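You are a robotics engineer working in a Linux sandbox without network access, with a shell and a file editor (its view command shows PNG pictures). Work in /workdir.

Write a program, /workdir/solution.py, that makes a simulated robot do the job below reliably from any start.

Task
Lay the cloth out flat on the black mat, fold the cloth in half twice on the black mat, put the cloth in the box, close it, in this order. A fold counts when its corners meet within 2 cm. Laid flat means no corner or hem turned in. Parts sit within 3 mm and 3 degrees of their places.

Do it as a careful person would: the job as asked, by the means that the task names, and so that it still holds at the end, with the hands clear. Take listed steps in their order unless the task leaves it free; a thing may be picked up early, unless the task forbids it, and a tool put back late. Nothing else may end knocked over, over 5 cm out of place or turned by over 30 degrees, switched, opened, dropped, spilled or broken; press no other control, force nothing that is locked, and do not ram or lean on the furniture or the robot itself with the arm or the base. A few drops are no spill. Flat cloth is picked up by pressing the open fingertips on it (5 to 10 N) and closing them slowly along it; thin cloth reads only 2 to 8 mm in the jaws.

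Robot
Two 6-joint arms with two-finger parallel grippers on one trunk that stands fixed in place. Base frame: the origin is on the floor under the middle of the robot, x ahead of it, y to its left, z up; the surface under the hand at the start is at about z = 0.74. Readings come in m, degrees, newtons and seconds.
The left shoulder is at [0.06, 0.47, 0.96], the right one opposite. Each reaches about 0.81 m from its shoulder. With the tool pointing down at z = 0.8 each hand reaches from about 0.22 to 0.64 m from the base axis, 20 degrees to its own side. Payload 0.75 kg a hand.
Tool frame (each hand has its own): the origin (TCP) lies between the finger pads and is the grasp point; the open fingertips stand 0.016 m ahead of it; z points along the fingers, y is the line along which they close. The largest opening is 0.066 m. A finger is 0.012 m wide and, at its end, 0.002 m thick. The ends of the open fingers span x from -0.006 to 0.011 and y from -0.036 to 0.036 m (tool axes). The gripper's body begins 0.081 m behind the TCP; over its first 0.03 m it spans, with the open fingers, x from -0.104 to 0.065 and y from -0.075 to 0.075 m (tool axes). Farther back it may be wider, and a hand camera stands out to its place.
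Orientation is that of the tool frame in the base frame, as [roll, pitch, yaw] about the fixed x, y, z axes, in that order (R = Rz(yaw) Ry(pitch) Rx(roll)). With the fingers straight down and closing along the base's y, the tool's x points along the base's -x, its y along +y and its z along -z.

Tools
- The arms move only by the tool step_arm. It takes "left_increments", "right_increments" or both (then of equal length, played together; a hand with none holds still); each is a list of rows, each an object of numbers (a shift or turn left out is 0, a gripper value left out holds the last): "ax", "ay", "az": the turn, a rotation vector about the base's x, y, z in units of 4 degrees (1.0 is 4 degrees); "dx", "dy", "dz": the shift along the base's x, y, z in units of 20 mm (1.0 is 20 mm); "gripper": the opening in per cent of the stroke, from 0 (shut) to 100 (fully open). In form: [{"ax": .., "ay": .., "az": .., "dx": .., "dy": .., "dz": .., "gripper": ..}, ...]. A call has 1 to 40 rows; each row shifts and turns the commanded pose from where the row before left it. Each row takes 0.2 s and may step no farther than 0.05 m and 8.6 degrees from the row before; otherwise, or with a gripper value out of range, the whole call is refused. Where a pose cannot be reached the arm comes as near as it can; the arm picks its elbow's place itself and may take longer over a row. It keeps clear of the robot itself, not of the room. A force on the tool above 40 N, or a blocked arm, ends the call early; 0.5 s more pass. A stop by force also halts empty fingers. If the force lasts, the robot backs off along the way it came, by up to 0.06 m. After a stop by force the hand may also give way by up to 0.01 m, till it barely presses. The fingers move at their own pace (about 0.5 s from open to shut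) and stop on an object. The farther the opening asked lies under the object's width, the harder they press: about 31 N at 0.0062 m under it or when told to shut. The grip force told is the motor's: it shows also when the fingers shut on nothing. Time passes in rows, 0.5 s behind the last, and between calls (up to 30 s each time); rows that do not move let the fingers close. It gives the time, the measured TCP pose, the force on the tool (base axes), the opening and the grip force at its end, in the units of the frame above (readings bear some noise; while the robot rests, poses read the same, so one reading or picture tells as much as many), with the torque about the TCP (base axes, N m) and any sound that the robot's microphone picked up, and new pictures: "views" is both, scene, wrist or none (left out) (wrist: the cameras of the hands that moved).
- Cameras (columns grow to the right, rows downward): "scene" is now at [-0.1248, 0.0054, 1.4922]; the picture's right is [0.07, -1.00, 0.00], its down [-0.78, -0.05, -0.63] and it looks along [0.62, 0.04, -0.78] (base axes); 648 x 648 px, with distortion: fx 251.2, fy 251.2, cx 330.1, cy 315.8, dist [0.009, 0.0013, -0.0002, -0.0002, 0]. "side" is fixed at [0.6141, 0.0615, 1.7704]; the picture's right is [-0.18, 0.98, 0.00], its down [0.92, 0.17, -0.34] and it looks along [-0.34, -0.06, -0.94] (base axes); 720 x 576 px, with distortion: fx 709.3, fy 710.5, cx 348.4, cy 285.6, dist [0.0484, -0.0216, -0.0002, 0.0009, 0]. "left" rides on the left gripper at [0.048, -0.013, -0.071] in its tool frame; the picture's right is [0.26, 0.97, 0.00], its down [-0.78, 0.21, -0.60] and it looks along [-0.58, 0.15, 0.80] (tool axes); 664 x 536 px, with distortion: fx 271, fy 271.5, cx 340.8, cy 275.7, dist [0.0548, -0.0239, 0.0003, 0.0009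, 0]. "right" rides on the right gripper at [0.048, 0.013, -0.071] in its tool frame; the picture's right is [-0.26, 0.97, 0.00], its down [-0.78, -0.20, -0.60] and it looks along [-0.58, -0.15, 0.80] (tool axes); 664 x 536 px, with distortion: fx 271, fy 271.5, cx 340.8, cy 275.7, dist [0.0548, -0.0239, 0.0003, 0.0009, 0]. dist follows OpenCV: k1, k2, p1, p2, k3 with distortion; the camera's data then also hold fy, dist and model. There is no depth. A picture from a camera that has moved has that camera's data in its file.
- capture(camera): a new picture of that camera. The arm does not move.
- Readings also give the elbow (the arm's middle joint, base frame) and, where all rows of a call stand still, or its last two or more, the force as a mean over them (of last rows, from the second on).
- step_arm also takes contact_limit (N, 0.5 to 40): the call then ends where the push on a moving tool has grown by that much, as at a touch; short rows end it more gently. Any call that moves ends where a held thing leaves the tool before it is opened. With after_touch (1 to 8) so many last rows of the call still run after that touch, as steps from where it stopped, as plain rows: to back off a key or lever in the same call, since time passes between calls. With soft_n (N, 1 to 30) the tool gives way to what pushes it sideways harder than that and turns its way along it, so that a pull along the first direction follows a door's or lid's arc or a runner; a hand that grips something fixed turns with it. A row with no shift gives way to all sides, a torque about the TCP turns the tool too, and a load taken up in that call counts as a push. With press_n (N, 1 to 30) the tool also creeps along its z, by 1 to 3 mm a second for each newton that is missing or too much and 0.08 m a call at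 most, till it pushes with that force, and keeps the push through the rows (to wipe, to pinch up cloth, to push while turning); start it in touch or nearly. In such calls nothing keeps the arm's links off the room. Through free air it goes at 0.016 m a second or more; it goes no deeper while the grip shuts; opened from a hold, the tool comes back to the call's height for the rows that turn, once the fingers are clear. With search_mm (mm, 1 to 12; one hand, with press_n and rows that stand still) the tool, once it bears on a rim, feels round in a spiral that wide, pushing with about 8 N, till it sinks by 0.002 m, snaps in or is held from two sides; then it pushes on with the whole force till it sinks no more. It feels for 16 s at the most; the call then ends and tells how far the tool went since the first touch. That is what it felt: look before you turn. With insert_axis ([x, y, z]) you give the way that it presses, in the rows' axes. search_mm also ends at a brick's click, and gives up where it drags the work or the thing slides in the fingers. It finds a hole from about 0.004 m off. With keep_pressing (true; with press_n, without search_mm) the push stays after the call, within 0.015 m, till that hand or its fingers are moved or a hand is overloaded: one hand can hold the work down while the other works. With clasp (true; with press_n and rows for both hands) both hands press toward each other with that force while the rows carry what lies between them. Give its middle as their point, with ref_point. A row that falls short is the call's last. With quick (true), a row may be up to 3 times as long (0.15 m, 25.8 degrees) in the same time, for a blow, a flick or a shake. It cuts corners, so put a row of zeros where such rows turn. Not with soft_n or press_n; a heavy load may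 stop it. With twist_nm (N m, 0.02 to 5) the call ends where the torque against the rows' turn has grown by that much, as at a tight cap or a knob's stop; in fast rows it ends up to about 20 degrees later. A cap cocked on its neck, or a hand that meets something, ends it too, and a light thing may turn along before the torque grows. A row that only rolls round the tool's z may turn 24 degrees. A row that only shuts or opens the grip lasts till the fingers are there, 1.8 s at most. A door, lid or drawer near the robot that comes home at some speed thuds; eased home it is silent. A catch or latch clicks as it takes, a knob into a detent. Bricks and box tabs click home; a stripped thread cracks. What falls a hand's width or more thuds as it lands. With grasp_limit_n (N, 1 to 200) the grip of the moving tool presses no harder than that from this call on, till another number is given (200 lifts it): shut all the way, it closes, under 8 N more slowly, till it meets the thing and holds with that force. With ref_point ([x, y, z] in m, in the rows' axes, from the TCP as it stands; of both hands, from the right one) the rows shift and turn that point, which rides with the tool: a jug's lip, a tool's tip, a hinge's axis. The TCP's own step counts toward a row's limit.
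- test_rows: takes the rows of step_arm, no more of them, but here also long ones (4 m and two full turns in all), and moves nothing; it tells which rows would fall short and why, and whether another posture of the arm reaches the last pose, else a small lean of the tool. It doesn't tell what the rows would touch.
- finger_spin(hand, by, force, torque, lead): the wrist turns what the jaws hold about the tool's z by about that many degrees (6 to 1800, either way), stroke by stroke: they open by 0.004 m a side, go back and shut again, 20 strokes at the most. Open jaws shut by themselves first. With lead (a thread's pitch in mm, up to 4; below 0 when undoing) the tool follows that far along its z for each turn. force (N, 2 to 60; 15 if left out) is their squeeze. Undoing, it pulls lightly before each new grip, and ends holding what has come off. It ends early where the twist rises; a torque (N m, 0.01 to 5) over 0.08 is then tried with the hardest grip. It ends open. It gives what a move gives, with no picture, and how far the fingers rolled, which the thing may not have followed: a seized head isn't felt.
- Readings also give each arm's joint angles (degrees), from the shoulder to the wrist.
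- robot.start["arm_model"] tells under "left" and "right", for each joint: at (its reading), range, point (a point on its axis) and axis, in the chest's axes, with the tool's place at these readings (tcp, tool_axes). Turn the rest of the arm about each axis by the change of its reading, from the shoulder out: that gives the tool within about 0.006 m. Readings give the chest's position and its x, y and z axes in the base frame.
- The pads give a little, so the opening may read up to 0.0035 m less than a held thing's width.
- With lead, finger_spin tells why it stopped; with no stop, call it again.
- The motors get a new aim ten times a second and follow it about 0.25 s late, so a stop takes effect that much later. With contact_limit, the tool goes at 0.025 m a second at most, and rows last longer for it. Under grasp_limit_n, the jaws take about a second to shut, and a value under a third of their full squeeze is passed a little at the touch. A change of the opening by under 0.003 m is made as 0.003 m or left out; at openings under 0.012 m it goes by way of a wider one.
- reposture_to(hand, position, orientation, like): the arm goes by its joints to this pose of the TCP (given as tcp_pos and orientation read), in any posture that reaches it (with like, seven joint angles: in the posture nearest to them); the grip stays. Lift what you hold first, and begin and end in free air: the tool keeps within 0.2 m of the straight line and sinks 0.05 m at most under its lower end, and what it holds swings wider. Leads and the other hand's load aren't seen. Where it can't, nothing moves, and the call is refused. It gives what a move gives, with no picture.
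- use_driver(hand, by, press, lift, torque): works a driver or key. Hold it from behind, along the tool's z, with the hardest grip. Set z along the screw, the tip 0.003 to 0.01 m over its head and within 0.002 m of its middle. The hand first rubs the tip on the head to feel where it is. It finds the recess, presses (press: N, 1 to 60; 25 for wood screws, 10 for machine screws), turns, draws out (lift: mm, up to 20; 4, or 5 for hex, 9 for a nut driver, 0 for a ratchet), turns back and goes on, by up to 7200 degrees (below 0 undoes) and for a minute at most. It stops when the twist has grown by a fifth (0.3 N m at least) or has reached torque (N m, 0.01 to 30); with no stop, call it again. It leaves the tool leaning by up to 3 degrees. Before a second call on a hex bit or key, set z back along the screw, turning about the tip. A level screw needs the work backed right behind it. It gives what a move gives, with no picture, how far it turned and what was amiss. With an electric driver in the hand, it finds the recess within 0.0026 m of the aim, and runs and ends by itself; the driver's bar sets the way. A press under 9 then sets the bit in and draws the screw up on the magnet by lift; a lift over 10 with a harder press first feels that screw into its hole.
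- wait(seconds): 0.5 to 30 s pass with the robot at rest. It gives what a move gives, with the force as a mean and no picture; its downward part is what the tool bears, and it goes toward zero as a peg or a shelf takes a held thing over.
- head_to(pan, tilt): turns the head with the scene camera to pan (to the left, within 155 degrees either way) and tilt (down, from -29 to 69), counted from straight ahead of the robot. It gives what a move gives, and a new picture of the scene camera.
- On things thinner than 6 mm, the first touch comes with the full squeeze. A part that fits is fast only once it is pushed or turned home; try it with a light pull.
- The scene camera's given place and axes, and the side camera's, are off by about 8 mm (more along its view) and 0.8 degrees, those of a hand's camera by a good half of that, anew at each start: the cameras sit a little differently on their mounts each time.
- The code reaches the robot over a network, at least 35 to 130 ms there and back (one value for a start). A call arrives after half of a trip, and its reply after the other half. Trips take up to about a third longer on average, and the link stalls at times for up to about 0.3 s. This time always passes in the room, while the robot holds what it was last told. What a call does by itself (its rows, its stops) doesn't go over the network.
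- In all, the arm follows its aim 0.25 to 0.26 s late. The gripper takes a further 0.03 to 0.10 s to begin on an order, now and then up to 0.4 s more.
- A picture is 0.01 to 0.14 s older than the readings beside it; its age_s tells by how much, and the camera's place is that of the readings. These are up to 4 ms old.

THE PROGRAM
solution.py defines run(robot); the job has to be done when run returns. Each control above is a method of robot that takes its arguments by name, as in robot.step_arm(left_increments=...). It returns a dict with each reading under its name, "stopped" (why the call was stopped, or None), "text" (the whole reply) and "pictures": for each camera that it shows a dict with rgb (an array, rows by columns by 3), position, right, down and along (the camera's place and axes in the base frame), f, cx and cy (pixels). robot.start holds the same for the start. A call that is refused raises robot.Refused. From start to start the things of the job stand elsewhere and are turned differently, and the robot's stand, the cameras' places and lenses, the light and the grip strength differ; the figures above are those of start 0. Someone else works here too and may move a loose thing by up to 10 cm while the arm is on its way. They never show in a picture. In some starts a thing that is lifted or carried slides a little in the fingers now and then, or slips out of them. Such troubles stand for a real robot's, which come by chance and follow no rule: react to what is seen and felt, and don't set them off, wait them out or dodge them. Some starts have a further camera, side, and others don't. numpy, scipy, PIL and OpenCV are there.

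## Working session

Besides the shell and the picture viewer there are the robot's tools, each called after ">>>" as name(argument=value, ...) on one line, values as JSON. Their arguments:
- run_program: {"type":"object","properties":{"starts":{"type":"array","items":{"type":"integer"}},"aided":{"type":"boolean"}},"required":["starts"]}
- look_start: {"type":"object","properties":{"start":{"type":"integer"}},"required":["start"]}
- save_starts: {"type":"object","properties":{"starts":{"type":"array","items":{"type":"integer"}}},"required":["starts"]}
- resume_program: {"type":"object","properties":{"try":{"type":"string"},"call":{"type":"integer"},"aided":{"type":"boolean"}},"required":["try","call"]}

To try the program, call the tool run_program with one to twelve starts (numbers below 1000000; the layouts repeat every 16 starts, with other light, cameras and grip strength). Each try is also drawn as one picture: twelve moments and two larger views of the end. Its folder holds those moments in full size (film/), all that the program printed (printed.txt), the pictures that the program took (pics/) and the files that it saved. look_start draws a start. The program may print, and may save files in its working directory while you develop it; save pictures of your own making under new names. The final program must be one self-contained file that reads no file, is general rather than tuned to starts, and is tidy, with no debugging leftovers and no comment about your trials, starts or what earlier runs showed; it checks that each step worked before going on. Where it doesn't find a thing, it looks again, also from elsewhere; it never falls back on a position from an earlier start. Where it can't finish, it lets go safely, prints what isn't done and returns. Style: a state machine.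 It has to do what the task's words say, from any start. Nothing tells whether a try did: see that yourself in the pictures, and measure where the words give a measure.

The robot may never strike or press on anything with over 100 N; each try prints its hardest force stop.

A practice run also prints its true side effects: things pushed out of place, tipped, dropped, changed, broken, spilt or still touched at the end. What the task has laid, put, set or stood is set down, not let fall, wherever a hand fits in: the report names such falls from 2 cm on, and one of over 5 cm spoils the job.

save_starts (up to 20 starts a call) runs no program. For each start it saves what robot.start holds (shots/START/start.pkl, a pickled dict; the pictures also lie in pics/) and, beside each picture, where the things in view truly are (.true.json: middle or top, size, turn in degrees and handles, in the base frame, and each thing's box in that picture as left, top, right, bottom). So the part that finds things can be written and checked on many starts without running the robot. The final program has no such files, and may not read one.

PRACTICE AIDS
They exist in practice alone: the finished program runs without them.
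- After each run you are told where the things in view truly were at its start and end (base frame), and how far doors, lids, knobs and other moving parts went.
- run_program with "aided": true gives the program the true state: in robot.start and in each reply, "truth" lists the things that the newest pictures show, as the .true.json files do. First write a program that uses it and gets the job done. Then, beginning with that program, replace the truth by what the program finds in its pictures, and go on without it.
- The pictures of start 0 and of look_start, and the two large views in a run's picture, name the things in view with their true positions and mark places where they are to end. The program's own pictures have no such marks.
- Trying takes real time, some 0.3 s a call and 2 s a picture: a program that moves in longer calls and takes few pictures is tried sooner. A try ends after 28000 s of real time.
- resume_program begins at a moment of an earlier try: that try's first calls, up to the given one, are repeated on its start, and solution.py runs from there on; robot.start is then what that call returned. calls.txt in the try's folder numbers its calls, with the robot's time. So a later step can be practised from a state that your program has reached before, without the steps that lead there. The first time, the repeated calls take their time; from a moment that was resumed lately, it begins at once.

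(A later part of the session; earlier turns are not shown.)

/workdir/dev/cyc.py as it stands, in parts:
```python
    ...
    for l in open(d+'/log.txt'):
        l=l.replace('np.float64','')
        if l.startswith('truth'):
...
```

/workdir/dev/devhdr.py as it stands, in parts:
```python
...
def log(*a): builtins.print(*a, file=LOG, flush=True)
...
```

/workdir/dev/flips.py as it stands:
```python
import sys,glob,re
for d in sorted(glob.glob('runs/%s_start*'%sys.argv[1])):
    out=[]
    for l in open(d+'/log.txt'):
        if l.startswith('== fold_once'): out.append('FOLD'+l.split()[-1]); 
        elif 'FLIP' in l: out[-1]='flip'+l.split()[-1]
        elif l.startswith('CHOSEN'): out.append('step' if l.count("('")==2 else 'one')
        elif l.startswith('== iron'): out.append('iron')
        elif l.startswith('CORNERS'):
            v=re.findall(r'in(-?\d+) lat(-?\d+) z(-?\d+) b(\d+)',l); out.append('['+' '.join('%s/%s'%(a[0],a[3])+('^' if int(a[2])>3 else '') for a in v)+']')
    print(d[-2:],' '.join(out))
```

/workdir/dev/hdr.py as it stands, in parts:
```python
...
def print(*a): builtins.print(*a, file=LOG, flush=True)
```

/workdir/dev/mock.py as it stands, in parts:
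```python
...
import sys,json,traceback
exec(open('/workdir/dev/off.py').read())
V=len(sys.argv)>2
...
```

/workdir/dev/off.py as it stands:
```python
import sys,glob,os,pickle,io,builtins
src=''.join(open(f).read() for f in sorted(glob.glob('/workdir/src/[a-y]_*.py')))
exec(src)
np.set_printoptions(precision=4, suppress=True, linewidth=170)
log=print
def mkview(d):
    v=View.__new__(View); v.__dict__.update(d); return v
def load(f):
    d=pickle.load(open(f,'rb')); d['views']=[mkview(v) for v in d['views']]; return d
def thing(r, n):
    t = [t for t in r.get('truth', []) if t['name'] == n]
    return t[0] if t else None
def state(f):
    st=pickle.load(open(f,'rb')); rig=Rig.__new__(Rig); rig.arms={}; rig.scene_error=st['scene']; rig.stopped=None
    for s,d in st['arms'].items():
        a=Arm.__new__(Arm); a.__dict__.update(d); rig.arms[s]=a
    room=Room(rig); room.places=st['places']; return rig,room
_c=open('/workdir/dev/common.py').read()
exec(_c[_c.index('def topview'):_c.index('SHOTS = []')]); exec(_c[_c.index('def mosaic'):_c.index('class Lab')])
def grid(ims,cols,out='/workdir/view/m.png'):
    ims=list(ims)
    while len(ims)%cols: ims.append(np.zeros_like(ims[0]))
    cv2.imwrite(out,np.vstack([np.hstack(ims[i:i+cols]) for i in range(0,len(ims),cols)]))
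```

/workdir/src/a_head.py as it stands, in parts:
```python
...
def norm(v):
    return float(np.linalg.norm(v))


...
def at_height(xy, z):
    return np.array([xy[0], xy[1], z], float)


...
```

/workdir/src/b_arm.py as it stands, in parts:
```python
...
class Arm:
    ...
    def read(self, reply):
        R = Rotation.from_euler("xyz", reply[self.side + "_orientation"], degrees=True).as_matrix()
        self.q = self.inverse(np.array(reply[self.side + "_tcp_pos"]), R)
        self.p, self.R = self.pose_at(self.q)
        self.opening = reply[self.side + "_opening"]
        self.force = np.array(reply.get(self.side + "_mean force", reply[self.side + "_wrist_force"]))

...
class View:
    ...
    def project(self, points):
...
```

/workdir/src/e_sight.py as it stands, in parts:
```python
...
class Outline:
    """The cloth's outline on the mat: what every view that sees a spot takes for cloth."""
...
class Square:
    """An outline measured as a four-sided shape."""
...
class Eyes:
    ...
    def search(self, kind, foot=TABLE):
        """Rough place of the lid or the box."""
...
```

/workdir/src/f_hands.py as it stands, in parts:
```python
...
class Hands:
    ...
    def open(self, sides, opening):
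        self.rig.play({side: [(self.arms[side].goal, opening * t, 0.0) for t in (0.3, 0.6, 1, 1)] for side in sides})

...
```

```bash
cd /workdir && cat > dev/pk.py <<'EOF'
import sys,re,glob,json,numpy as np
def corners(l): return np.array(json.loads(l[l.index('[['):]))
for d in sorted(sum([glob.glob('runs/%s_*'%n) for n in sys.argv[1:]],[])):
    L=open(d+'/log.txt').read().split('\n'); last=None; info=[]
    for i,l in enumerate(L):
        if l.startswith('TRUTH') and '[[' in l: last=corners(l)
        if l.startswith('SQUARE'): sq=l
        if l.startswith('STRIP') and 'inf' not in l:
            c=last; left=np.argsort(-c[:,1])[:2]; right=np.argsort(-c[:,1])[2:]
            left=left[np.argsort(c[left,2])]; right=right[np.argsort(c[right,2])]
            names={left[0]:'Lb',left[1]:'Lt',right[0]:'Rb',right[1]:'Rt'}; order=[*left,*right]
            s='strip L t-b (%.0f,%.0f,%.0f) R (%.0f,%.0f,%.0f)'%(*(1000*(c[left[1]]-c[left[0]])),*(1000*(c[right[1]]-c[right[0]]))); info=[]
        m=re.match(r'\s+(LAYERS|SHUT|HEMS|PINCH|CREST) (.*)',l)
        if m: info.append(m.group(2).split()[-1] if m.group(1)=='CREST' else re.sub(r"[{}'()]|right: ",'',m.group(2)))
        if l.startswith('TRUTH hang'): hang=re.search(r'\[(.*?)\]',l).group(1); hz=last[:,2]
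        if l.startswith('PACKET'):
            c=last-last.mean(0)*[1,1,0]-[0,0,0.74]
            mx=max(np.linalg.norm(a-b) for a in c for b in c)
            th=[x for x in L[i:i+8] if 'THICK' in x]
            print(d[-2:],s,'|',' '.join(info),'hang',hang,'hz',(1000*(hz[order]-0.74)).round()); print('     ',' '.join('%s(%.0f,%.0f,%.0f)'%(names[k],*(1000*c[k])) for k in order),'max %.0f'%(1000*mx),l,th[0] if th else '',sq[7:35])
EOF
python3 dev/pk.py 093; grep -nE "WATCH|FIND box|GRASP" runs/093_start86/log.txt | head -8 | cut -c1-150
```

```text
80 strip L t-b (-2,-6,0) R (-4,-4,5) | 1 0.0019 10.7 0.0042 right: 0.0015, 6 hang 0.0037, 0.0015 hz [26. 31. 24. 27.]
      Lb(3,5,1) Lt(-0,-3,6) Rb(2,0,1) Rt(-4,-2,1) max 10 PACKET 17   THICK 3.26 [163. 167. 152. 162.] skew 9
81 strip L t-b (-4,-9,0) R (3,-2,12) | 1 0.0022 9.4 0.0037 right: 0.0019, 6 hang 0.0034, 0.0022 hz [21. 33. 25. 35.]
      Lb(5,2,6) Lt(-2,-3,7) Rb(4,-3,4) Rt(-8,4,1) max 14 PACKET 14   THICK 2.62 [154. 148. 163. 165.] skew 1
83 strip L t-b (-4,8,4) R (-3,12,7) | 1 0.0022 10.0 0.0048 right: 0.0063, 6 hang 0.0041, 0.0022 hz [30. 39. 27. 39.]
      Lb(5,-4,18) Lt(-3,-2,22) Rb(5,1,8) Rt(-8,6,1) max 24 PACKET 21   THICK 1.52 [153. 153. 161. 170.] skew 6
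83 strip L t-b (1,-8,11) R (3,1,8) | 1 0.0022 10.2 0.0041 right: 0.0019, 6 hang 0.0037, 0.0019 hz [25. 32. 31. 33.]
      Lb(4,5,1) Lt(1,-10,14) Rb(2,1,1) Rt(-7,3,1) max 20 PACKET 17   THICK 1.70 [156. 144. 163. 167.] skew 8
84 strip L t-b (-1,-5,14) R (-11,-7,10) | 1 0.0022 10.6 0.0037 right: 0.0022, 6 hang 0.0033, 0.0022 hz [28. 41. 30. 37.]
      Lb(5,3,7) Lt(-2,-2,25) Rb(3,-9,9) Rt(-6,7,1) max 26 PACKET 16   THICK 1.90 [157. 148. 160. 168.] skew 1
85 strip L t-b (5,2,2) R (-4,9,10) | 1 0.0035 12.5 0.0031 right: 0.0022, 6 hang 0.0029, 0.0022 hz [31. 25. 26. 38.]
      Lb(1,6,14) Lt(4,4,15) Rb(3,-7,7) Rt(-9,-2,1) max 20 PACKET 11   THICK 2.32 [154. 155. 159. 165.] skew 5
86 strip L t-b (4,-4,1) R (-6,5,10) | 1 0.0024 11.2 0.0032 right: 0.0072, 6 hang 0.0024, 0.002 hz [29. 38. 26. 37.]
      Lb(2,9,10) Lt(-3,-11,6) Rb(4,2,3) Rt(-4,-1,1) max 21 PACKET 16   THICK 2.28 [154. 158. 166. 164.] skew 1
87 strip L t-b (-2,-3,0) R (-4,-3,10) | 1 0.008 12.3 0.0034 right: 0.0015, 6 hang 0.0032, 0.0015 hz [20. 27. 21. 24.]
      Lb(3,-1,16) Lt(-2,0,16) Rb(2,-4,1) Rt(-4,4,1) max 17 PACKET 11   THICK 2.09 [159. 159. 159. 165.] skew 5
88 strip L t-b (-2,-3,2) R (1,1,14) | 1 0.002 10.2 0.0035 right: 0.0017, 6 hang 0.0032, 0.0017 hz [22. 27. 18. 26.]
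      Lb(2,6,5) Lt(-1,-1,7) Rb(3,-1,3) Rt(-3,-3,1) max 11 PACKET 22   THICK 3.34 [158. 170. 162. 155.] skew 2
89 strip L t-b (-4,-1,1) R (-1,8,18) | 1 0.0026 9.6 0.0049 right: 0.0, 6 right: 0.0, 6 right: 0.0, 6 hang 0.0021, 0.0018 hz [45. 41. 43. 44.]
      Lb(-4,124,1) Lt(-4,130,1) Rb(1,-129,6) Rt(8,-126,20) max 259 PACKET inf  [264. 158. 282. 149.] skew 2
89 strip L t-b (3,4,1) R (0,7,18) | 1 0.0021 5.8 0.006 right: 0.0021, 0 hang 0.0044, 0.0021 hz [41. 34. 30. 44.]
      Lb(-1,-1,9) Lt(6,-0,9) Rb(1,1,1) Rt(-7,1,1) max 15 PACKET 12   THICK 2.49 [160. 143. 157. 165.] skew 2
90 strip L t-b (-3,-5,13) R (-3,-4,3) | 1 0.002 8.8 0.0036 right: 0.0019, 6 hang 0.0031, 0.0019 hz [34. 43. 35. 42.]
      Lb(6,6,3) Lt(-2,-2,21) Rb(5,-8,1) Rt(-8,4,1) max 22 PACKET 22   THICK 1.86 [153. 155. 169. 165.] skew 1
91 strip L t-b (-4,-7,11) R (-3,-2,3) | 1 0.002 10.0 0.0048 right: 0.0019, 6 hang 0.0044, 0.0019 hz [30. 37. 28. 34.]
      Lb(4,-1,2) Lt(-2,-4,15) Rb(4,-3,1) Rt(-6,8,1) max 19 PACKET 15   THICK 2.48 [157. 159. 166. 164.] skew 0
6:  GRASP right 0.0172 [ 0.2747  0.6975 -0.5841]
8:FIND box left [ 0.3956  0.2834 46.2851] 103
10:  GRASP left 0.0 [-0.9547  0.4295 -1.24  ]
12:WATCH box [ 0.3956  0.2834 46.2851] [ 0.486  0.312 45.   ]
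13:FIND box left [ 0.4661  0.3    47.7658] 101
15:  GRASP left 0.0028 [-0.7202 -0.2289 -0.0203]
105:FIND box left [ 0.41    0.3884 61.8653] 103
118:FIND box left [ 0.4097  0.3883 61.7649] 99
```

```bash
cd /workdir && for s in 80 84 87; do echo "--- $s"; sed -n '/== fetch_lid 1/,$p' runs/093_start$s/log.txt | grep -vE "SAVED|HEIGHT|FIND" | cut -c1-130; done; echo; grep -nE -B6 -A3 "TROUBLE" runs/093_start83/log.txt | cut -c1-260; grep -nE -B3 -A2 "STOP.*(40|force)" runs/093_start90/log.txt | cut -c1-220; grep -hE "^  EAR " runs/093_*/log.txt
```

```text
--- 80
== fetch_lid 1 t=742
  GRASP right 0.0175 [ 1.1775 -0.5047 -0.1044]
== fetch_lid 2 t=768
WATCH lid [ 0.305 -0.06  90.   ] [ 0.312 -0.078  0.   ]
== close 1 t=771
  GRASP left 0.0175 [-0.0828  1.7939 -3.1672]
   STOP t=795 stopped in row 6 (left hand): the held thing left the tool; the commanded pose is now the measured one
== check_closed 1 t=799
== fetch_lid 3 t=802
== close 2 t=802
  GRASP left 0.0175 [ 0.9812 -0.0526  2.9246]
  OVER [ 0.32    0.4368 15.9825] [ 0.0458  0.0737 -0.2477] 0.0175
  SEAT [-0.2184 -0.3327  1.0643] [-0.0965 -0.4129 -0.1713] [-2.3  2.8  9.4]
== check_closed 2 t=841
CLOSED? [ 0.3764 -0.7866 89.9547] -1.1543309574832747 {'name': 'box lid', 'centre': [0.417, 0.299, 0.81], 'size': [0.216, 0.216, 0
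END t=853 {'survey': 1, 'clear': 3, 'spread': 8, 'iron': 1, 'fold_once': 1, 'check_strip': 1, 'fold_twice': 1, 'check_packet': 1, 
--- 84
== fetch_lid 1 t=846
  GRASP right 0.0178 [-1.1212  0.3077 -0.7477]
== fetch_lid 2 t=870
== close 1 t=873
  GRASP left 0.0178 [ 1.0658  1.1316 -0.6665]
  OVER [-0.3235 -0.2192 15.4407] [-0.0334  0.1357 -0.1914] 0.0178
  SEAT [3.1593 0.1892 3.5756] [ 0.153  -0.854  -0.0998] [0.5 1.1 8.9]
  SEARCHED [-9.5265 -6.939  -1.9754] ight_elbow: [0.016, -0.479, 1.2629]
left joints allow a turn about the tool's z of: [100.0, -240.0]
the left tool went since the first touch: [-0.0124, -0.007, -0.0056]
chest position: [-0.0001, -0.0, 0.9598]
chest axes: [[1.0, 0.0, 0.0], [0.0, 1.0, 0.0], [0.0, 0.0, 1.0]]
head pan, tilt: [0.0, 44.9]
== check_closed 1 t=926
CLOSED? [-8.5992 -7.2363 89.799 ] -1.1946174315138478 {'name': 'box lid', 'centre': [0.45, 0.385, 0.81], 'size': [0.216, 0.216, 0.
  GRASP left 0.0178 [-0.0862 -0.0423  0.276 ]
== check_closed 2 t=960
== fetch_lid 3 t=965
== close 2 t=965
  GRASP left 0.0178 [-0.8006  1.8635  0.9224]
  OVER [-0.4102  0.1813 16.0414] [ 0.0191 -0.1783 -0.0198] 0.0178
  SEAT [ 1.0239  0.5899 -0.9075] [-0.335   0.1042 -0.0373] [-1.2  0.3 11. ]
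== check_closed 3 t=998
CLOSED? [-0.3348  0.6131 89.9099] -1.2631749239063728 {'name': 'box lid', 'centre': [0.448, 0.386, 0.81], 'size': [0.216, 0.216, 0
END t=1009 {'survey': 1, 'clear': 3, 'spread': 11, 'iron': 3, 'fold_once': 1, 'check_strip': 1, 'fold_twice': 1, 'check_packet': 1
--- 87
== fetch_lid 1 t=603
  GRASP right 0.0174 [ 0.5262  0.2323 -0.4002]
== fetch_lid 2 t=626
== close 1 t=630
== check_closed 1 t=653
== fetch_lid 3 t=657
== close 2 t=657
  GRASP left 0.0174 [-0.2846  1.0684 -2.4374]
  OVER [ 1.2292  0.0487 15.0026] [-0.0699 -0.144   0.0102] 0.0174
  SEAT [ 1.0647  0.9662 -0.0653] [ 0.179  -0.3768  0.0533] [ 2.8 -1.9  9.6]
== check_closed 2 t=692
CLOSED? [-0.484   0.5799 -0.0704] -0.9239652675735595 {'name': 'box lid', 'centre': [0.45, 0.236, 0.81], 'size': [0.216, 0.216, 0.
END t=704 {'survey': 1, 'clear': 4, 'spread': 5, 'iron': 1, 'fold_once': 1, 'check_strip': 1, 'fold_twice': 1, 'check_packet': 1, 

68-TRUTH held t=390 open 0.48 top 0.77 sides [9, 267, 16, 274] max 281 [[0.305, 0.09, 0.752], [0.3, -0.177, 0.75], [0.301, -0.191, 0.742], [0.309, 0.083, 0.748]]
69-TRUTH leaned 34 6 t=397 open 0.48 top 0.766 sides [9, 260, 22, 273] max 280 [[0.305, 0.09, 0.752], [0.299, -0.17, 0.751], [0.301, -0.19, 0.742], [0.309, 0.083, 0.748]]
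70-  LANDED {'right': array([ 0.6, -0.1,  3.8])}
71-  PINCH {'right': (0.0063, 6)}
72-TRUTH hang [0.0041, 0.0022] t=414 open 0.08 top 0.93 sides [10, 33, 21, 15] max 33 [[0.578, 0.068, 0.779], [0.547, 0.078, 0.779], [0.564, 0.077, 0.767], [0.573, 0.066, 0.77]]
73-   STOP t=421 row 25 (row 25: the arm would meet the robot's body; short by 0.011 m and 1.0 degrees)
74:TROUBLE fold_twice an arm fell short of its way
75-== check_packet 1 t=438
76-TRUTH look 6 check_packet t=441 open 0.27 top 0.769 sides [9, 23, 16, 11] max 24 [[0.454, 0.07, 0.762], [0.449, 0.078, 0.741], [0.462, 0.073, 0.748], [0.462, 0.068, 0.758]]
77-SQUARE [153. 153. 161. 170.] skew 6 share 0.260 ragged 2 blunt [12. 11.  3. 14.]
4-FIND lid right [ 0.5396 -0.2663 40.5577] 110
5-  HEIGHT lid 0.3
6-  GRASP right 0.0173 [-0.5129  0.3063  0.2765]
7:   STOP t=80 stopped in row 5 (right hand): the force on the tool passed its limit at 40 N (the readings are from after the stop); the commanded pose is now the me
8-== clear 2 t=83
9-FIND box left [ 0.5669  0.2563 -1.4314] 104
  EAR [ 0.3102 -0.0696  0.746 ] [-0.419  -0.0058 -0.908 ] 0.0013
  EAR [ 0.312  -0.0693  0.7479] [-0.4046 -0.0166 -0.9144] 0.0022
  EAR [ 0.314  -0.0663  0.7521] [-0.4046  0.0051 -0.9145] 0.0019
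  EAR [ 0.3104 -0.0686  0.7498] [-0.41    0.0081 -0.9121] 0.0022
  EAR [ 0.3095 -0.0689  0.7446] [-0.4142 -0.0115 -0.9101] 0.002
  EAR [ 0.3078 -0.0684  0.7465] [-0.4137 -0.0009 -0.9104] 0.0024
  EAR [ 0.312  -0.0689  0.7444] [-0.4141 -0.0076 -0.9102] 0.0013
  EAR [ 0.3104 -0.0746  0.7439] [-0.4155 -0.0054 -0.9096] 0.0017
  EAR [ 0.3151 -0.0716  0.7407] [-0.386  -0.0312 -0.922 ] 0.0021
  EAR [ 0.3087 -0.0668  0.7484] [-0.42   -0.0025 -0.9075] 0.0019
  EAR [ 0.3067 -0.0749  0.7463] [-0.4092 -0.0116 -0.9124] 0.0017
```

```bash
cd /workdir && A=""; for s in 80 81 84 85 86 87 88 91; do n=$(grep -n "check_packet" runs/093_start$s/shots.txt | tail -1 | cut -d: -f1); b=$(grep -n "^box" runs/093_start$s/shots.txt | tail -1 | cut -d: -f1); echo $s $n $b; done > /tmp/x; python3 - <<'EOF'
import cv2,numpy as np
ims=[[],[]]
for l in open('/tmp/x'):
    s,n,b=l.split()
    for k,i in enumerate((n,b)):
        im=cv2.resize(cv2.imread('/workdir/runs/093_start%s/shot%02d.png'%(s,int(i))),(390,390)); cv2.putText(im,s,(4,380),0,0.7,(255,255,255),2); ims[k].append(im)
cv2.imwrite('/workdir/view/m.png',np.vstack([np.hstack(ims[0][:4]),np.hstack(ims[1][:4]),np.hstack(ims[0][4:]),np.hstack(ims[1][4:])]))
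EOF
```

```text
(no output)
```

View /workdir/view/m.png

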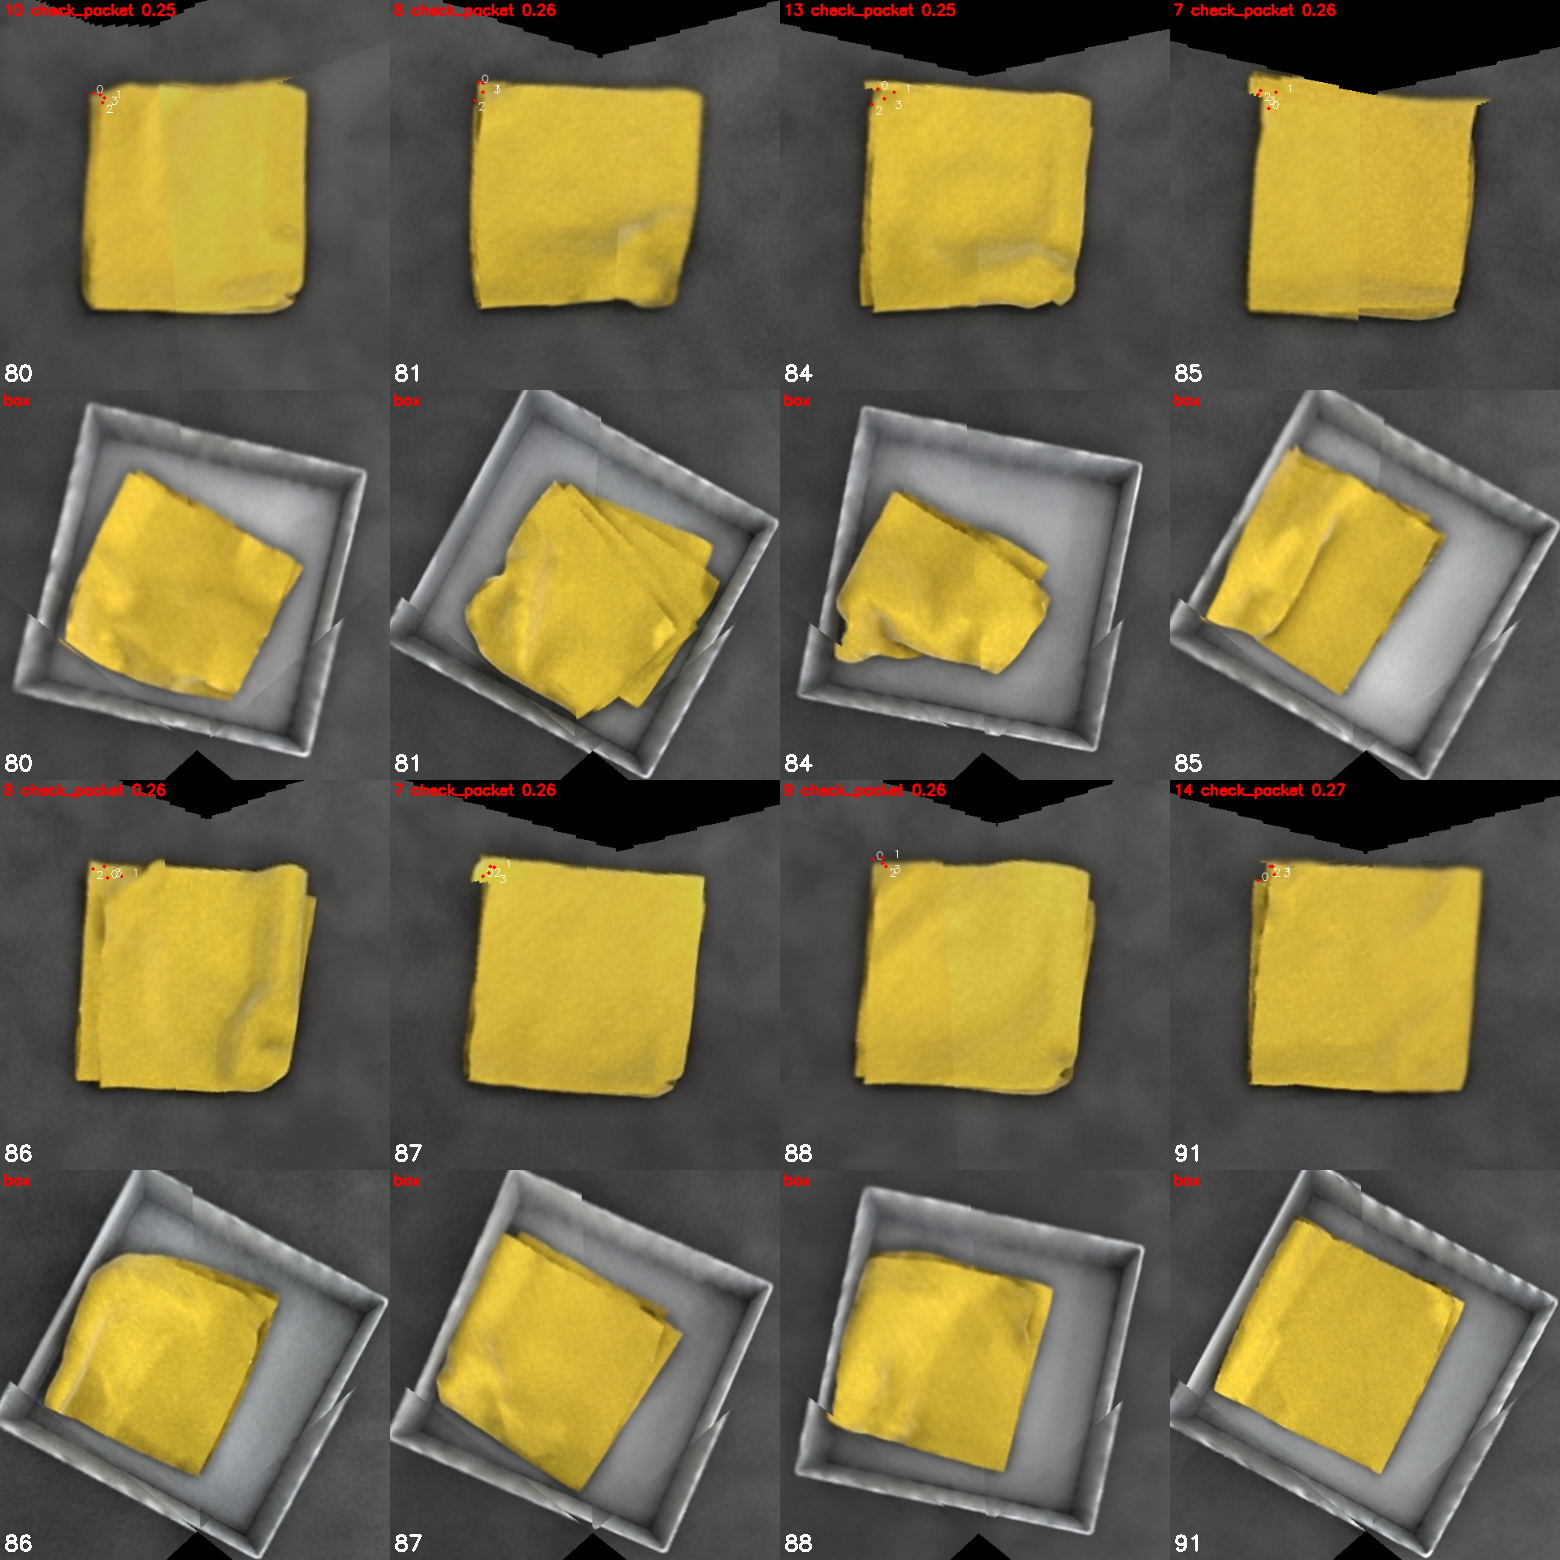

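```bash
cd /workdir && cat dev/devhdr.py | head -30; awk '$1+0>=70 && $1+0<=82' runs/093_start90/trace.txt | cut -c1-250 | head; echo; grep -E "^(t=)?4(1[4-9]|2[0-5])" runs/093_start83/trace.txt | cut -c1-330; echo; grep -E "^(t=)?6(4[0-9]|5[0-3])" runs/093_start87/trace.txt | cut -c1-250; sed -n '/== close 1/,/== close 2/p' runs/093_start87/log.txt | cut -c1-150
```

```text
import pickle, builtins, time as _time
np.set_printoptions(precision=4, suppress=True, linewidth=170)
LOG = open("log.txt", "w")
def log(*a): builtins.print(*a, file=LOG, flush=True)
def thing(r, n):
    t = [t for t in r.get('truth', []) if t['name'] == n]
    return t[0] if t else None
import sys
TRACE = open("trace.txt", "w")
def trace_call(rig, rows):
    f = sys._getframe(2); names = []
    while f and f.f_code.co_name != 'run' and len(names) < 6: names.append(f.f_code.co_name); f = f.f_back
    builtins.print('%.1f' % rig.reply['time'], len(next(iter(rows.values()))), '<'.join(names), *['%s %s o%.4f f%s' % (k[0], tip_of((a.p, a.R)).round(3), a.opening, a.force.round()) for k, a in rig.arms.items() if k + '_increments' in rows], rig.stopped or '', file=TRACE, flush=True)
70.2 4 follow<go<grasp<take_lid<move_lid<clear r [ 0.54  -0.267  0.792] o0.0500 f[2. 1. 2.] 
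72.0 6 follow<go<settle<grasp<take_lid<move_lid r [ 0.539 -0.266  0.76 ] o0.0500 f[ 1. -0.  2.] 
73.6 4 jaws<grasp<take_lid<move_lid<clear r [ 0.539 -0.266  0.759] o0.0173 f[ 0. -1.  4.] 
78.0 19 follow<move_lid<clear r [ 0.361 -0.47   0.777] o0.0173 f[ 5.  1. -3.] 
79.8 5 follow<go<move_lid<clear r [ 0.361 -0.47   0.77 ] o0.0173 f[-2.  1.  8.] stopped in row 5 (right hand): the force on the tool passed its limit at 40 N (the readings are from after the stop); the commanded pose is now the measured one
81.4 4 jaws<release<move_lid<clear r [ 0.361 -0.47   0.77 ] o0.0503 f[0. 0. 0.] 

414.0 38 follow<keep_going<carry<lay<twice<fold_twice l [0.559 0.066 0.918] o0.0041 f[-1.  0.  1.] r [ 0.56  -0.067  0.919] o0.0022 f[-8. -5. -0.] 
421.3 28 follow<keep_going<carry<lay<twice<fold_twice l [0.319 0.069 0.764] o0.0041 f[-1.  2.  2.] r [ 0.316 -0.068  0.763] o0.0022 f[1. 3. 4.] row 25 (row 25: the arm would meet the robot's body; short by 0.011 m and 1.0 degrees)
423.6 3 follow<go<set_down<attempt<make_safe l [0.318 0.066 0.748] o0.0052 f[-5.  2.  9.] r [ 0.314 -0.068  0.752] o0.0030 f[-2.  2.  9.] 
425.0 4 open<let_go<attempt<make_safe l [0.328 0.065 0.755] o0.0377 f[ 1.  2. 14.] 

642.9 12 swing<views_from<find<take_lid<close_box<close l [ 0.307 -0.035  0.967] o0.0000 f[  6. -12.   3.] 
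645.3 8 swing<grasp<take_lid<close_box<close l [ 0.303 -0.059  0.862] o0.0500 f[-4. 11. -0.] 
646.7 4 follow<go<grasp<take_lid<close_box<close l [ 0.305 -0.061  0.796] o0.0500 f[-7. 11.  1.] 
648.6 6 follow<go<settle<grasp<take_lid<close_box l [ 0.303 -0.059  0.754] o0.0500 f[-6. 12.  1.] 
649.6 2 follow<go<settle<grasp<take_lid<close_box l [ 0.307 -0.065  0.767] o0.0500 f[ 2. -6. -2.] 
651.0 4 jaws<release<grasp<take_lid<close_box<close l [ 0.307 -0.065  0.768] o0.0500 f[ 2. -6. -2.] 
652.8 6 follow<release<grasp<take_lid<close_box<close l [ 0.307 -0.062  0.869] o0.0500 f[ 2. -7. -1.] 
== close 1 t=630
FIND box left [ 0.4492  0.235  68.0835] 100
  HEIGHT box 0.9
FIND lid left [  0.304   -0.0607 -90.4968] 108
  HEIGHT lid -0.8
== check_closed 1 t=653
== fetch_lid 3 t=657
== close 2 t=657
```

```bash
cd /workdir && python3 dev/flips.py 093 2>&1 | cut -c1-210 | head -120
```

```text
80 step step step [10/10^ 19/8 4/3^ 7/11] step [18/2 15/16^ 8/13 10/7^] step [2/3 3/6^ 1/16 9/8^] step [13/19 12/19^ 7/13 4/2^] iron [10/11 -2/2 7/12 1/1^] FOLDt=478
81 step step [28/28 5/4^ 9/8^ -5/3] iron [17/24 4/6^ 3/2^ -2/4] flip-1.0 [12/21 6/4^ 11/6^ -1/6] iron [7/12 7/7^ 5/2^ -3/3] FOLDt=369
82 step step step step step step step step step step step step step step step [26/32^ 4/10^ 10/5^ 10/11] step [4/12^ 5/9^ 6/9 30/27^] iron
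83 step [5/9 8/13 6/1^ 43/29] step [6/7^ 9/22^ 7/8^ 9/10] iron [4/6 1/5^ 5/5^ 10/11] FOLDt=279 step step step [14/17^ 9/16^ 86/43 1/6^] step [15/24^ 4/15^ 8/11 4/3^] iron [7/9^ -1/4^ 12/14 4/2^] FOLDt=727
84 step step step step step [6/7 29/33 2/8 6/17] iron [2/5 29/27 2/8 14/20] flip-1.0 [7/9 19/19 1/5 19/23] iron [6/6 21/24 0/5 24/22] flip1.0 [15/15^ 3/6 36/30^ 7/6^] iron [11/11^ 6/8 5/5^ 11/9^] FOLDt=588
85 step step [-1/3^ -28/6 23/19 -1/4] step [11/13 7/11^ 12/7^ 8/14] iron [1/5 -1/5^ 8/3^ 7/14] FOLDt=330
86 step step step step [25/26 5/18^ 4/6^ 8/9] iron [15/14 -4/4^ 6/6^ 6/7] FOLDt=382
87 step step [7/7^ 4/7^ 27/30 -6/6] step [12/16 -0/2^ 17/19 5/7] iron [7/12 2/4 10/12 6/11] FOLDt=336
88 step step [8/7^ 7/6^ -24/10^ 23/21^] step [12/13^ 8/8^ -1/10 18/22^] iron [5/5 8/5^ -1/6 17/28] flip1.0 [14/18 11/9^ -8/3 2/5^] iron [10/8 9/7^ -6/2 3/6] FOLDt=414
89 step step step step [85/65 5/19^ 25/23^ 3/8] step [40/41 7/8 31/25^ 4/8^] step [1/8 16/26^ 10/7 10/8^] iron [3/9 3/4^ 8/7 6/6^] FOLDt=458 step step step step [8/13 22/30^ 4/4 2/7] iron [-0/5 11/12^ 0/2 3/8] 
90 step step step [27/32 -13/8 4/8 14/12] step [26/31 -7/8 9/10^ 25/22] step [5/8^ 22/31^ 2/6 21/24^] iron [-0/3 18/29 6/8 13/13] flip-1.0 [19/20^ 6/15^ 15/21^ 7/5^] step [16/19^ 5/9^ 23/25^ 8/2^] iron [6/7^ 5/
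91 step step step step [16/24 11/15^ 4/12 11/11] step [12/20 8/14^ 10/15 14/15] iron [8/10 2/9^ 4/5 9/11] step [9/11 -0/4^ 18/19 -3/5] iron [8/10 1/5^ 16/17 -4/2] flip1.0 [10/12^ 8/15^ 11/7^ 20/12^] step [13/20
```

```bash
cd /workdir && grep -E "^TRUTH look|CHOSEN|PINCH|SPAN|STOP" runs/093_start82/log.txt | sed -E 's/ top .*//; s/TRUTH look //; s/np.float64//g' | tr -d "'()" | awk '/spread/{printf "\n"} {printf "%s ", $0}' | cut -c1-230; python3 dev/pick.py 260 6 093_start82:1,2,3,4,5,6,7,8,9,10,11,12,13,14,15,16,17,18 2>&1 | tail -1; cat dev/pick.py
```

```text
1 spread t=118 open 0.27 CHOSEN [left, c0/3mm, 1.8, right, c2/8mm, 1.7] [-38, 6, 11, 2, 0, 8]   PINCH {left: 0.0021, 6, right: 0.0019, 0} SPAN 0.352 [0.0021, 0.0021] 
2 spread t=173 open 0.5 CHOSEN [left, c0/13mm, 3.1, right, c1/2mm, 2.2] [100, 0, 4, 178, 6, 9]   PINCH {left: 0.0021, 0, right: 0.0027, 6} SPAN 0.251 [0.0021, 0.0027] 
3 spread t=218 open 0.5 CHOSEN [left, c2/12mm, 2.3, right, c3/15mm, 5.9] [30, 18, 19, 162, 18, 20]    STOP t=236 stopped in row 2 right hand: the held thing left the tool; the commanded pose is now the measured one   PINCH {left: 
4 spread t=275 open 0.51 CHOSEN [left, c2/30mm, 3.4, right, c0/2mm, 1.7] [56, 0, 1, 162, 0, 2]   PINCH {left: 0.0029, 0, right: 0.0021, 0} SPAN 0.391 [0.003, 0.0021] 
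5 spread t=322 open 0.46 CHOSEN [left, c1/2mm, 6.6, right, c0/13mm, 3.1] [0, 6, 8, 114, 0, 0]   PINCH {left: 0.003, 6, right: 0.0032, 0} SPAN 0.256 [0.0029, 0.003] 
6 spread t=369 open 0.49 CHOSEN [left, c2/3mm, 2.8, right, c0/9mm, 3.1] [46, 0, 1, 67, 0, 5]    STOP t=380 stopped in row 1 right hand: the held thing left the tool; the commanded pose is now the measured one   PINCH {left: 0.0036
7 spread t=415 open 0.47 CHOSEN [left, c1/3mm, 6.5, right, c0/7mm, 1.9] [3, 6, 8, 139, 0, 1]   PINCH {left: 0.003, 6, right: 0.0027, 0} SPAN 0.247 [0.003, 0.0025] 
8 spread t=467 open 0.48 CHOSEN [left, c2/2mm, 2.6, right, c1/2mm, 6.0] [26, 6, 8, 138, 12, 13]   PINCH {left: 0.0019, 6, right: 0.0036, 12} SPAN 0.281 [0.0019, 0.0036] 
9 spread t=518 open 0.49 CHOSEN [left, c3/5mm, 6.7, right, c0/17mm, 1.5] [30, 18, 19, 150, 0, 2]   PINCH {left: 0.004, 18, right: 0.0036, 0} SPAN 0.235 [0.0038, 0.0034] 
10 spread t=566 open 0.45 CHOSEN [left, c2/8mm, 2.6, right, c0/7mm, 1.5] [37, 0, 1, 235, 0, 6]   PINCH {left: 0.0023, 0, right: 0.0027, 0} SPAN 0.412 [0.0023, 0.0027] 
11 spread t=628 open 0.47 CHOSEN [left, c3/2mm, 7.4, right, c0/29mm, 3.5] [-15, 12, 15, 133, 0, 1]   PINCH {left: 0.0036, 12, right: 0.003, 0} SPAN 0.225 [0.0036, 0.0034] 
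12 spread t=680 open 0.45 CHOSEN [left, c2/2mm, 2.3, right, c3/53mm, 6.1] [31, 0, 2, 121, 30, 32]    STOP t=691 stopped in row 2 right hand: the held thing left the tool; the commanded pose is now the measured one   PINCH {left: 0
13 spread t=730 open 0.77 CHOSEN [left, c3/4mm, 5.1, right, c0/15mm, 2.2] [53, 30, 41, 136, 0, 1]    STOP t=748 stopped in row 3 right hand: the held thing left the tool; the commanded pose is now the measured one   PINCH {left: 0
14 spread t=767 open 0.8 CHOSEN [left, c3/4mm, 4.7, right, c0/22mm, 1.3] [42, 30, 40, 125, 0, 0]    STOP t=780 stopped in row 3 left hand: the held thing left the tool; the commanded pose is now the measured one   PINCH {left: 0.0
15 spread t=814 open 0.81 CHOSEN [left, c2/12mm, 4.6, right, c1/8mm, 5.1] [26, 0, 2, 135, 0, 1]   PINCH {left: 0.0021, 0, right: 0.0023, 0} SPAN 0.284 [0.0021, 0.003] 
16 spread t=858 open 0.97 CHOSEN [left, c0/4mm, 3.1, right, c1/9mm, 1.7] [15, 24, 42, 134, 6, 7]   PINCH {left: 0.0017, 24, right: 0.0021, 6} SPAN 0.297 [0.0015, 0.0021] 
17 spread t=907 open 0.98 
"""pick.py W COLS NAMES... : NAMES like 074_start32:12,13"""
import sys,cv2,numpy as np,glob
W=int(sys.argv[1]); C=int(sys.argv[2]); ims=[]
for a in sys.argv[3:]:
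    d,ks=a.split(':'); fs=sorted(glob.glob('/workdir/runs/%s*/shot*.png'%d))
    for k in ks.split(','):
        im=cv2.resize(cv2.imread(fs[int(k)-1] if int(k)>0 else fs[int(k)]),(W,W),interpolation=cv2.INTER_AREA); cv2.putText(im,d[-2:]+':'+k,(3,W-6),0,0.5,(255,255,255),1); ims.append(im)
while len(ims)%C: ims.append(np.zeros_like(ims[0]))
cv2.imwrite('/workdir/view/m.png',np.vstack([np.hstack(ims[i:i+C]) for i in range(0,len(ims),C)]))
```

View /workdir/view/m.png

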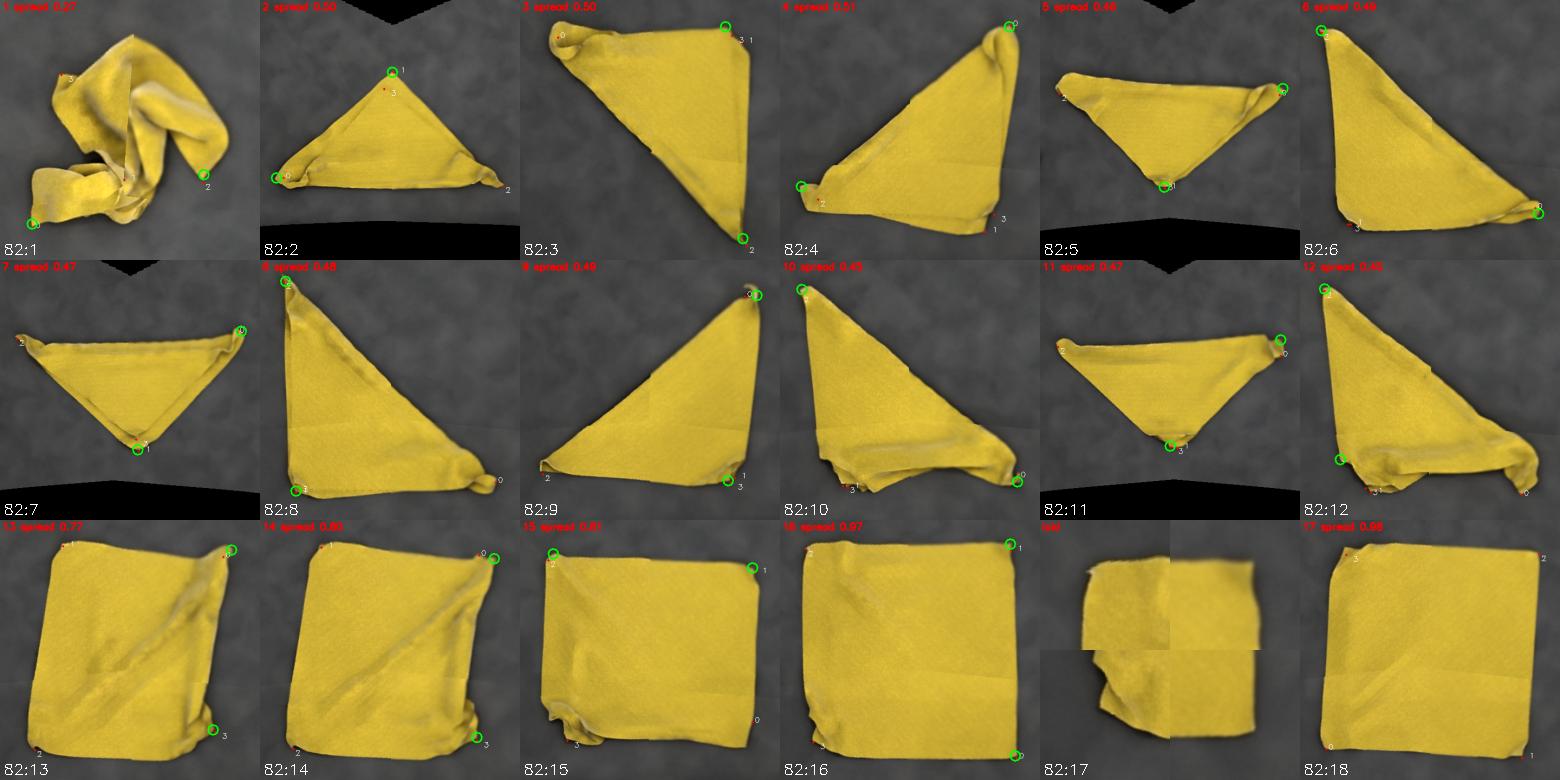

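```bash
cd /workdir && cat > dev/ear.py <<'EOF'
exec(open('/workdir/dev/off.py').read())
log=lambda *a: None
ims=[]
for s in sys.argv[2:]:
    fs=[f for f in sorted(glob.glob('runs/%s_start%s/snap*.pkl'%(sys.argv[1],s))) if pickle.load(open(f,'rb'))['text']=='check_packet']
    d=load(fs[-1]); sq=Square(Outline(d['views'])); row=[]
    for v in d['views'][:2]:
        u=v.project(at_height(sq.corners[1]+[0.03,0.03],0.75))[0].astype(int); im=cv2.copyMakeBorder(v.rgb,60,60,60,60,0)[u[1]+15:u[1]+105,u[0]+15:u[0]+105,::-1]
        im=cv2.resize(im,(260,260),interpolation=cv2.INTER_CUBIC); cv2.putText(im,s+v.name[0],(3,16),0,0.6,(255,255,255),1); row.append(im)
    ims+=row
grid(ims,6)
EOF
python3 dev/ear.py 093 81 84 80 85 86 87 88 89 91; grep -hE "^TRUTH (laid|ear)|^  EAR " runs/093_start8[014]/log.txt | cut -c1-150; for s in 80 81 84 85 87; do grep -E "raise_ear" runs/093_start$s/trace.txt | cut -c1-140; done
```

```text
TRUTH laid [0.0021, 0.0022] [array([-0.01,  0.  , -1.  ]), array([-0., -0., -1.])] t=511 open 0.46 top 0.766 sides [311, 6, 309, 8] max 315 [[0.317, 0
TRUTH laid [0.0037, 0.0013] [array([ 0.51, -0.25, -0.82]), array([ 0.25,  0.18, -0.95])] t=627 open 0.25 top 0.771 sides [7, 10, 7, 7] max 13 [[0.456,
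  EAR [ 0.3102 -0.0696  0.746 ] [-0.419  -0.0058 -0.908 ] 0.0013
TRUTH ear t=632 open 0.24 top 0.769 sides [5, 10, 7, 6] max 10 [[0.455, 0.084, 0.742], [0.452, 0.075, 0.746], [0.448, 0.077, 0.741], [0.454, 0.079, 0.
TRUTH laid [0.0025, 0.0025] [array([-0.,  0., -1.]), array([-0.01, -0.  , -1.  ])] t=401 open 0.49 top 0.765 sides [314, 10, 307, 13] max 316 [[0.326,
TRUTH laid [0.0034, 0.0022] [array([ 0.5 , -0.27, -0.82]), array([ 0.25,  0.19, -0.95])] t=510 open 0.25 top 0.765 sides [5, 8, 10, 14] max 15 [[0.465
  EAR [ 0.312  -0.0693  0.7479] [-0.4046 -0.0166 -0.9144] 0.0022
TRUTH ear t=515 open 0.25 top 0.766 sides [5, 8, 10, 14] max 15 [[0.463, 0.078, 0.746], [0.456, 0.075, 0.747], [0.449, 0.08, 0.741], [0.461, 0.074, 0.
TRUTH laid [0.0022, 0.0022] [array([ 0.,  0., -1.]), array([-0.,  0., -1.])] t=621 open 0.48 top 0.767 sides [15, 307, 16, 309] max 314 [[0.32, 0.106,
TRUTH laid [0.0033, 0.0022] [array([ 0.5 , -0.27, -0.82]), array([ 0.27,  0.14, -0.95])] t=731 open 0.25 top 0.768 sides [20, 11, 19, 25] max 25 [[0.4
  EAR [ 0.3104 -0.0686  0.7498] [-0.41    0.0081 -0.9121] 0.0022
TRUTH ear t=735 open 0.24 top 0.768 sides [20, 11, 19, 26] max 26 [[0.456, 0.074, 0.747], [0.454, 0.063, 0.749], [0.445, 0.078, 0.741], [0.449, 0.07, 
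629.8 8 follow<keep_going<carry<raise_ear<twice<fold_twice r [ 0.31  -0.069  0.748] o0.0013 f[-5. -5.  3.] 
630.8 2 press<raise_ear<twice<fold_twice r [ 0.31  -0.07   0.746] o0.0013 f[-5. -2.  5.] 
631.9 2 press<raise_ear<twice<fold_twice r [ 0.31  -0.07   0.746] o0.0013 f[-7. -3.  8.] 
633.2 2 follow<go<raise_ear<twice<fold_twice r [ 0.31  -0.07   0.751] o0.0013 f[-1.  1. -3.] 
512.2 8 follow<keep_going<carry<raise_ear<twice<fold_twice r [ 0.312 -0.066  0.752] o0.0022 f[-5. -4.  8.] 
513.2 2 press<raise_ear<twice<fold_twice r [ 0.313 -0.068  0.75 ] o0.0022 f[-6. -4. 10.] 
514.2 2 press<raise_ear<twice<fold_twice r [ 0.312 -0.069  0.748] o0.0022 f[-3. -2. 12.] 
515.2 2 press<raise_ear<twice<fold_twice r [ 0.312 -0.069  0.748] o0.0022 f[-5. -2. 11.] 
516.4 2 follow<go<raise_ear<twice<fold_twice r [ 0.311 -0.068  0.752] o0.0019 f[ 3.  6. -2.] 
733.7 8 follow<keep_going<carry<raise_ear<twice<fold_twice r [ 0.309 -0.069  0.751] o0.0022 f[-3. -2.  5.] 
734.6 2 press<raise_ear<twice<fold_twice r [ 0.31  -0.069  0.75 ] o0.0022 f[-2.  2.  8.] 
735.7 2 follow<go<raise_ear<twice<fold_twice r [ 0.31  -0.068  0.756] o0.0022 f[ 2.  6. -3.] 
480.6 9 follow<keep_going<carry<raise_ear<twice<fold_twice r [ 0.308 -0.068  0.747] o0.0020 f[-6. -0.  3.] 
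481.6 2 press<raise_ear<twice<fold_twice r [ 0.309 -0.069  0.745] o0.0020 f[-2.  5.  4.] 
482.6 2 press<raise_ear<twice<fold_twice r [ 0.31  -0.069  0.745] o0.0020 f[-4.  6.  6.] 
483.6 2 follow<go<raise_ear<twice<fold_twice r [ 0.311 -0.067  0.752] o0.0020 f[ 2.  8. -3.] 
488.7 9 follow<keep_going<carry<raise_ear<twice<fold_twice r [ 0.31  -0.068  0.748] o0.0015 f[-6. -4.  3.] 
489.7 2 press<raise_ear<twice<fold_twice r [ 0.311 -0.069  0.745] o0.0013 f[-2.  2.  4.] 
490.8 2 press<raise_ear<twice<fold_twice r [ 0.312 -0.069  0.744] o0.0013 f[-4.  0.  6.] 
491.9 2 follow<go<raise_ear<twice<fold_twice r [ 0.313 -0.068  0.751] o0.0015 f[-1.  1. -2.] 
```

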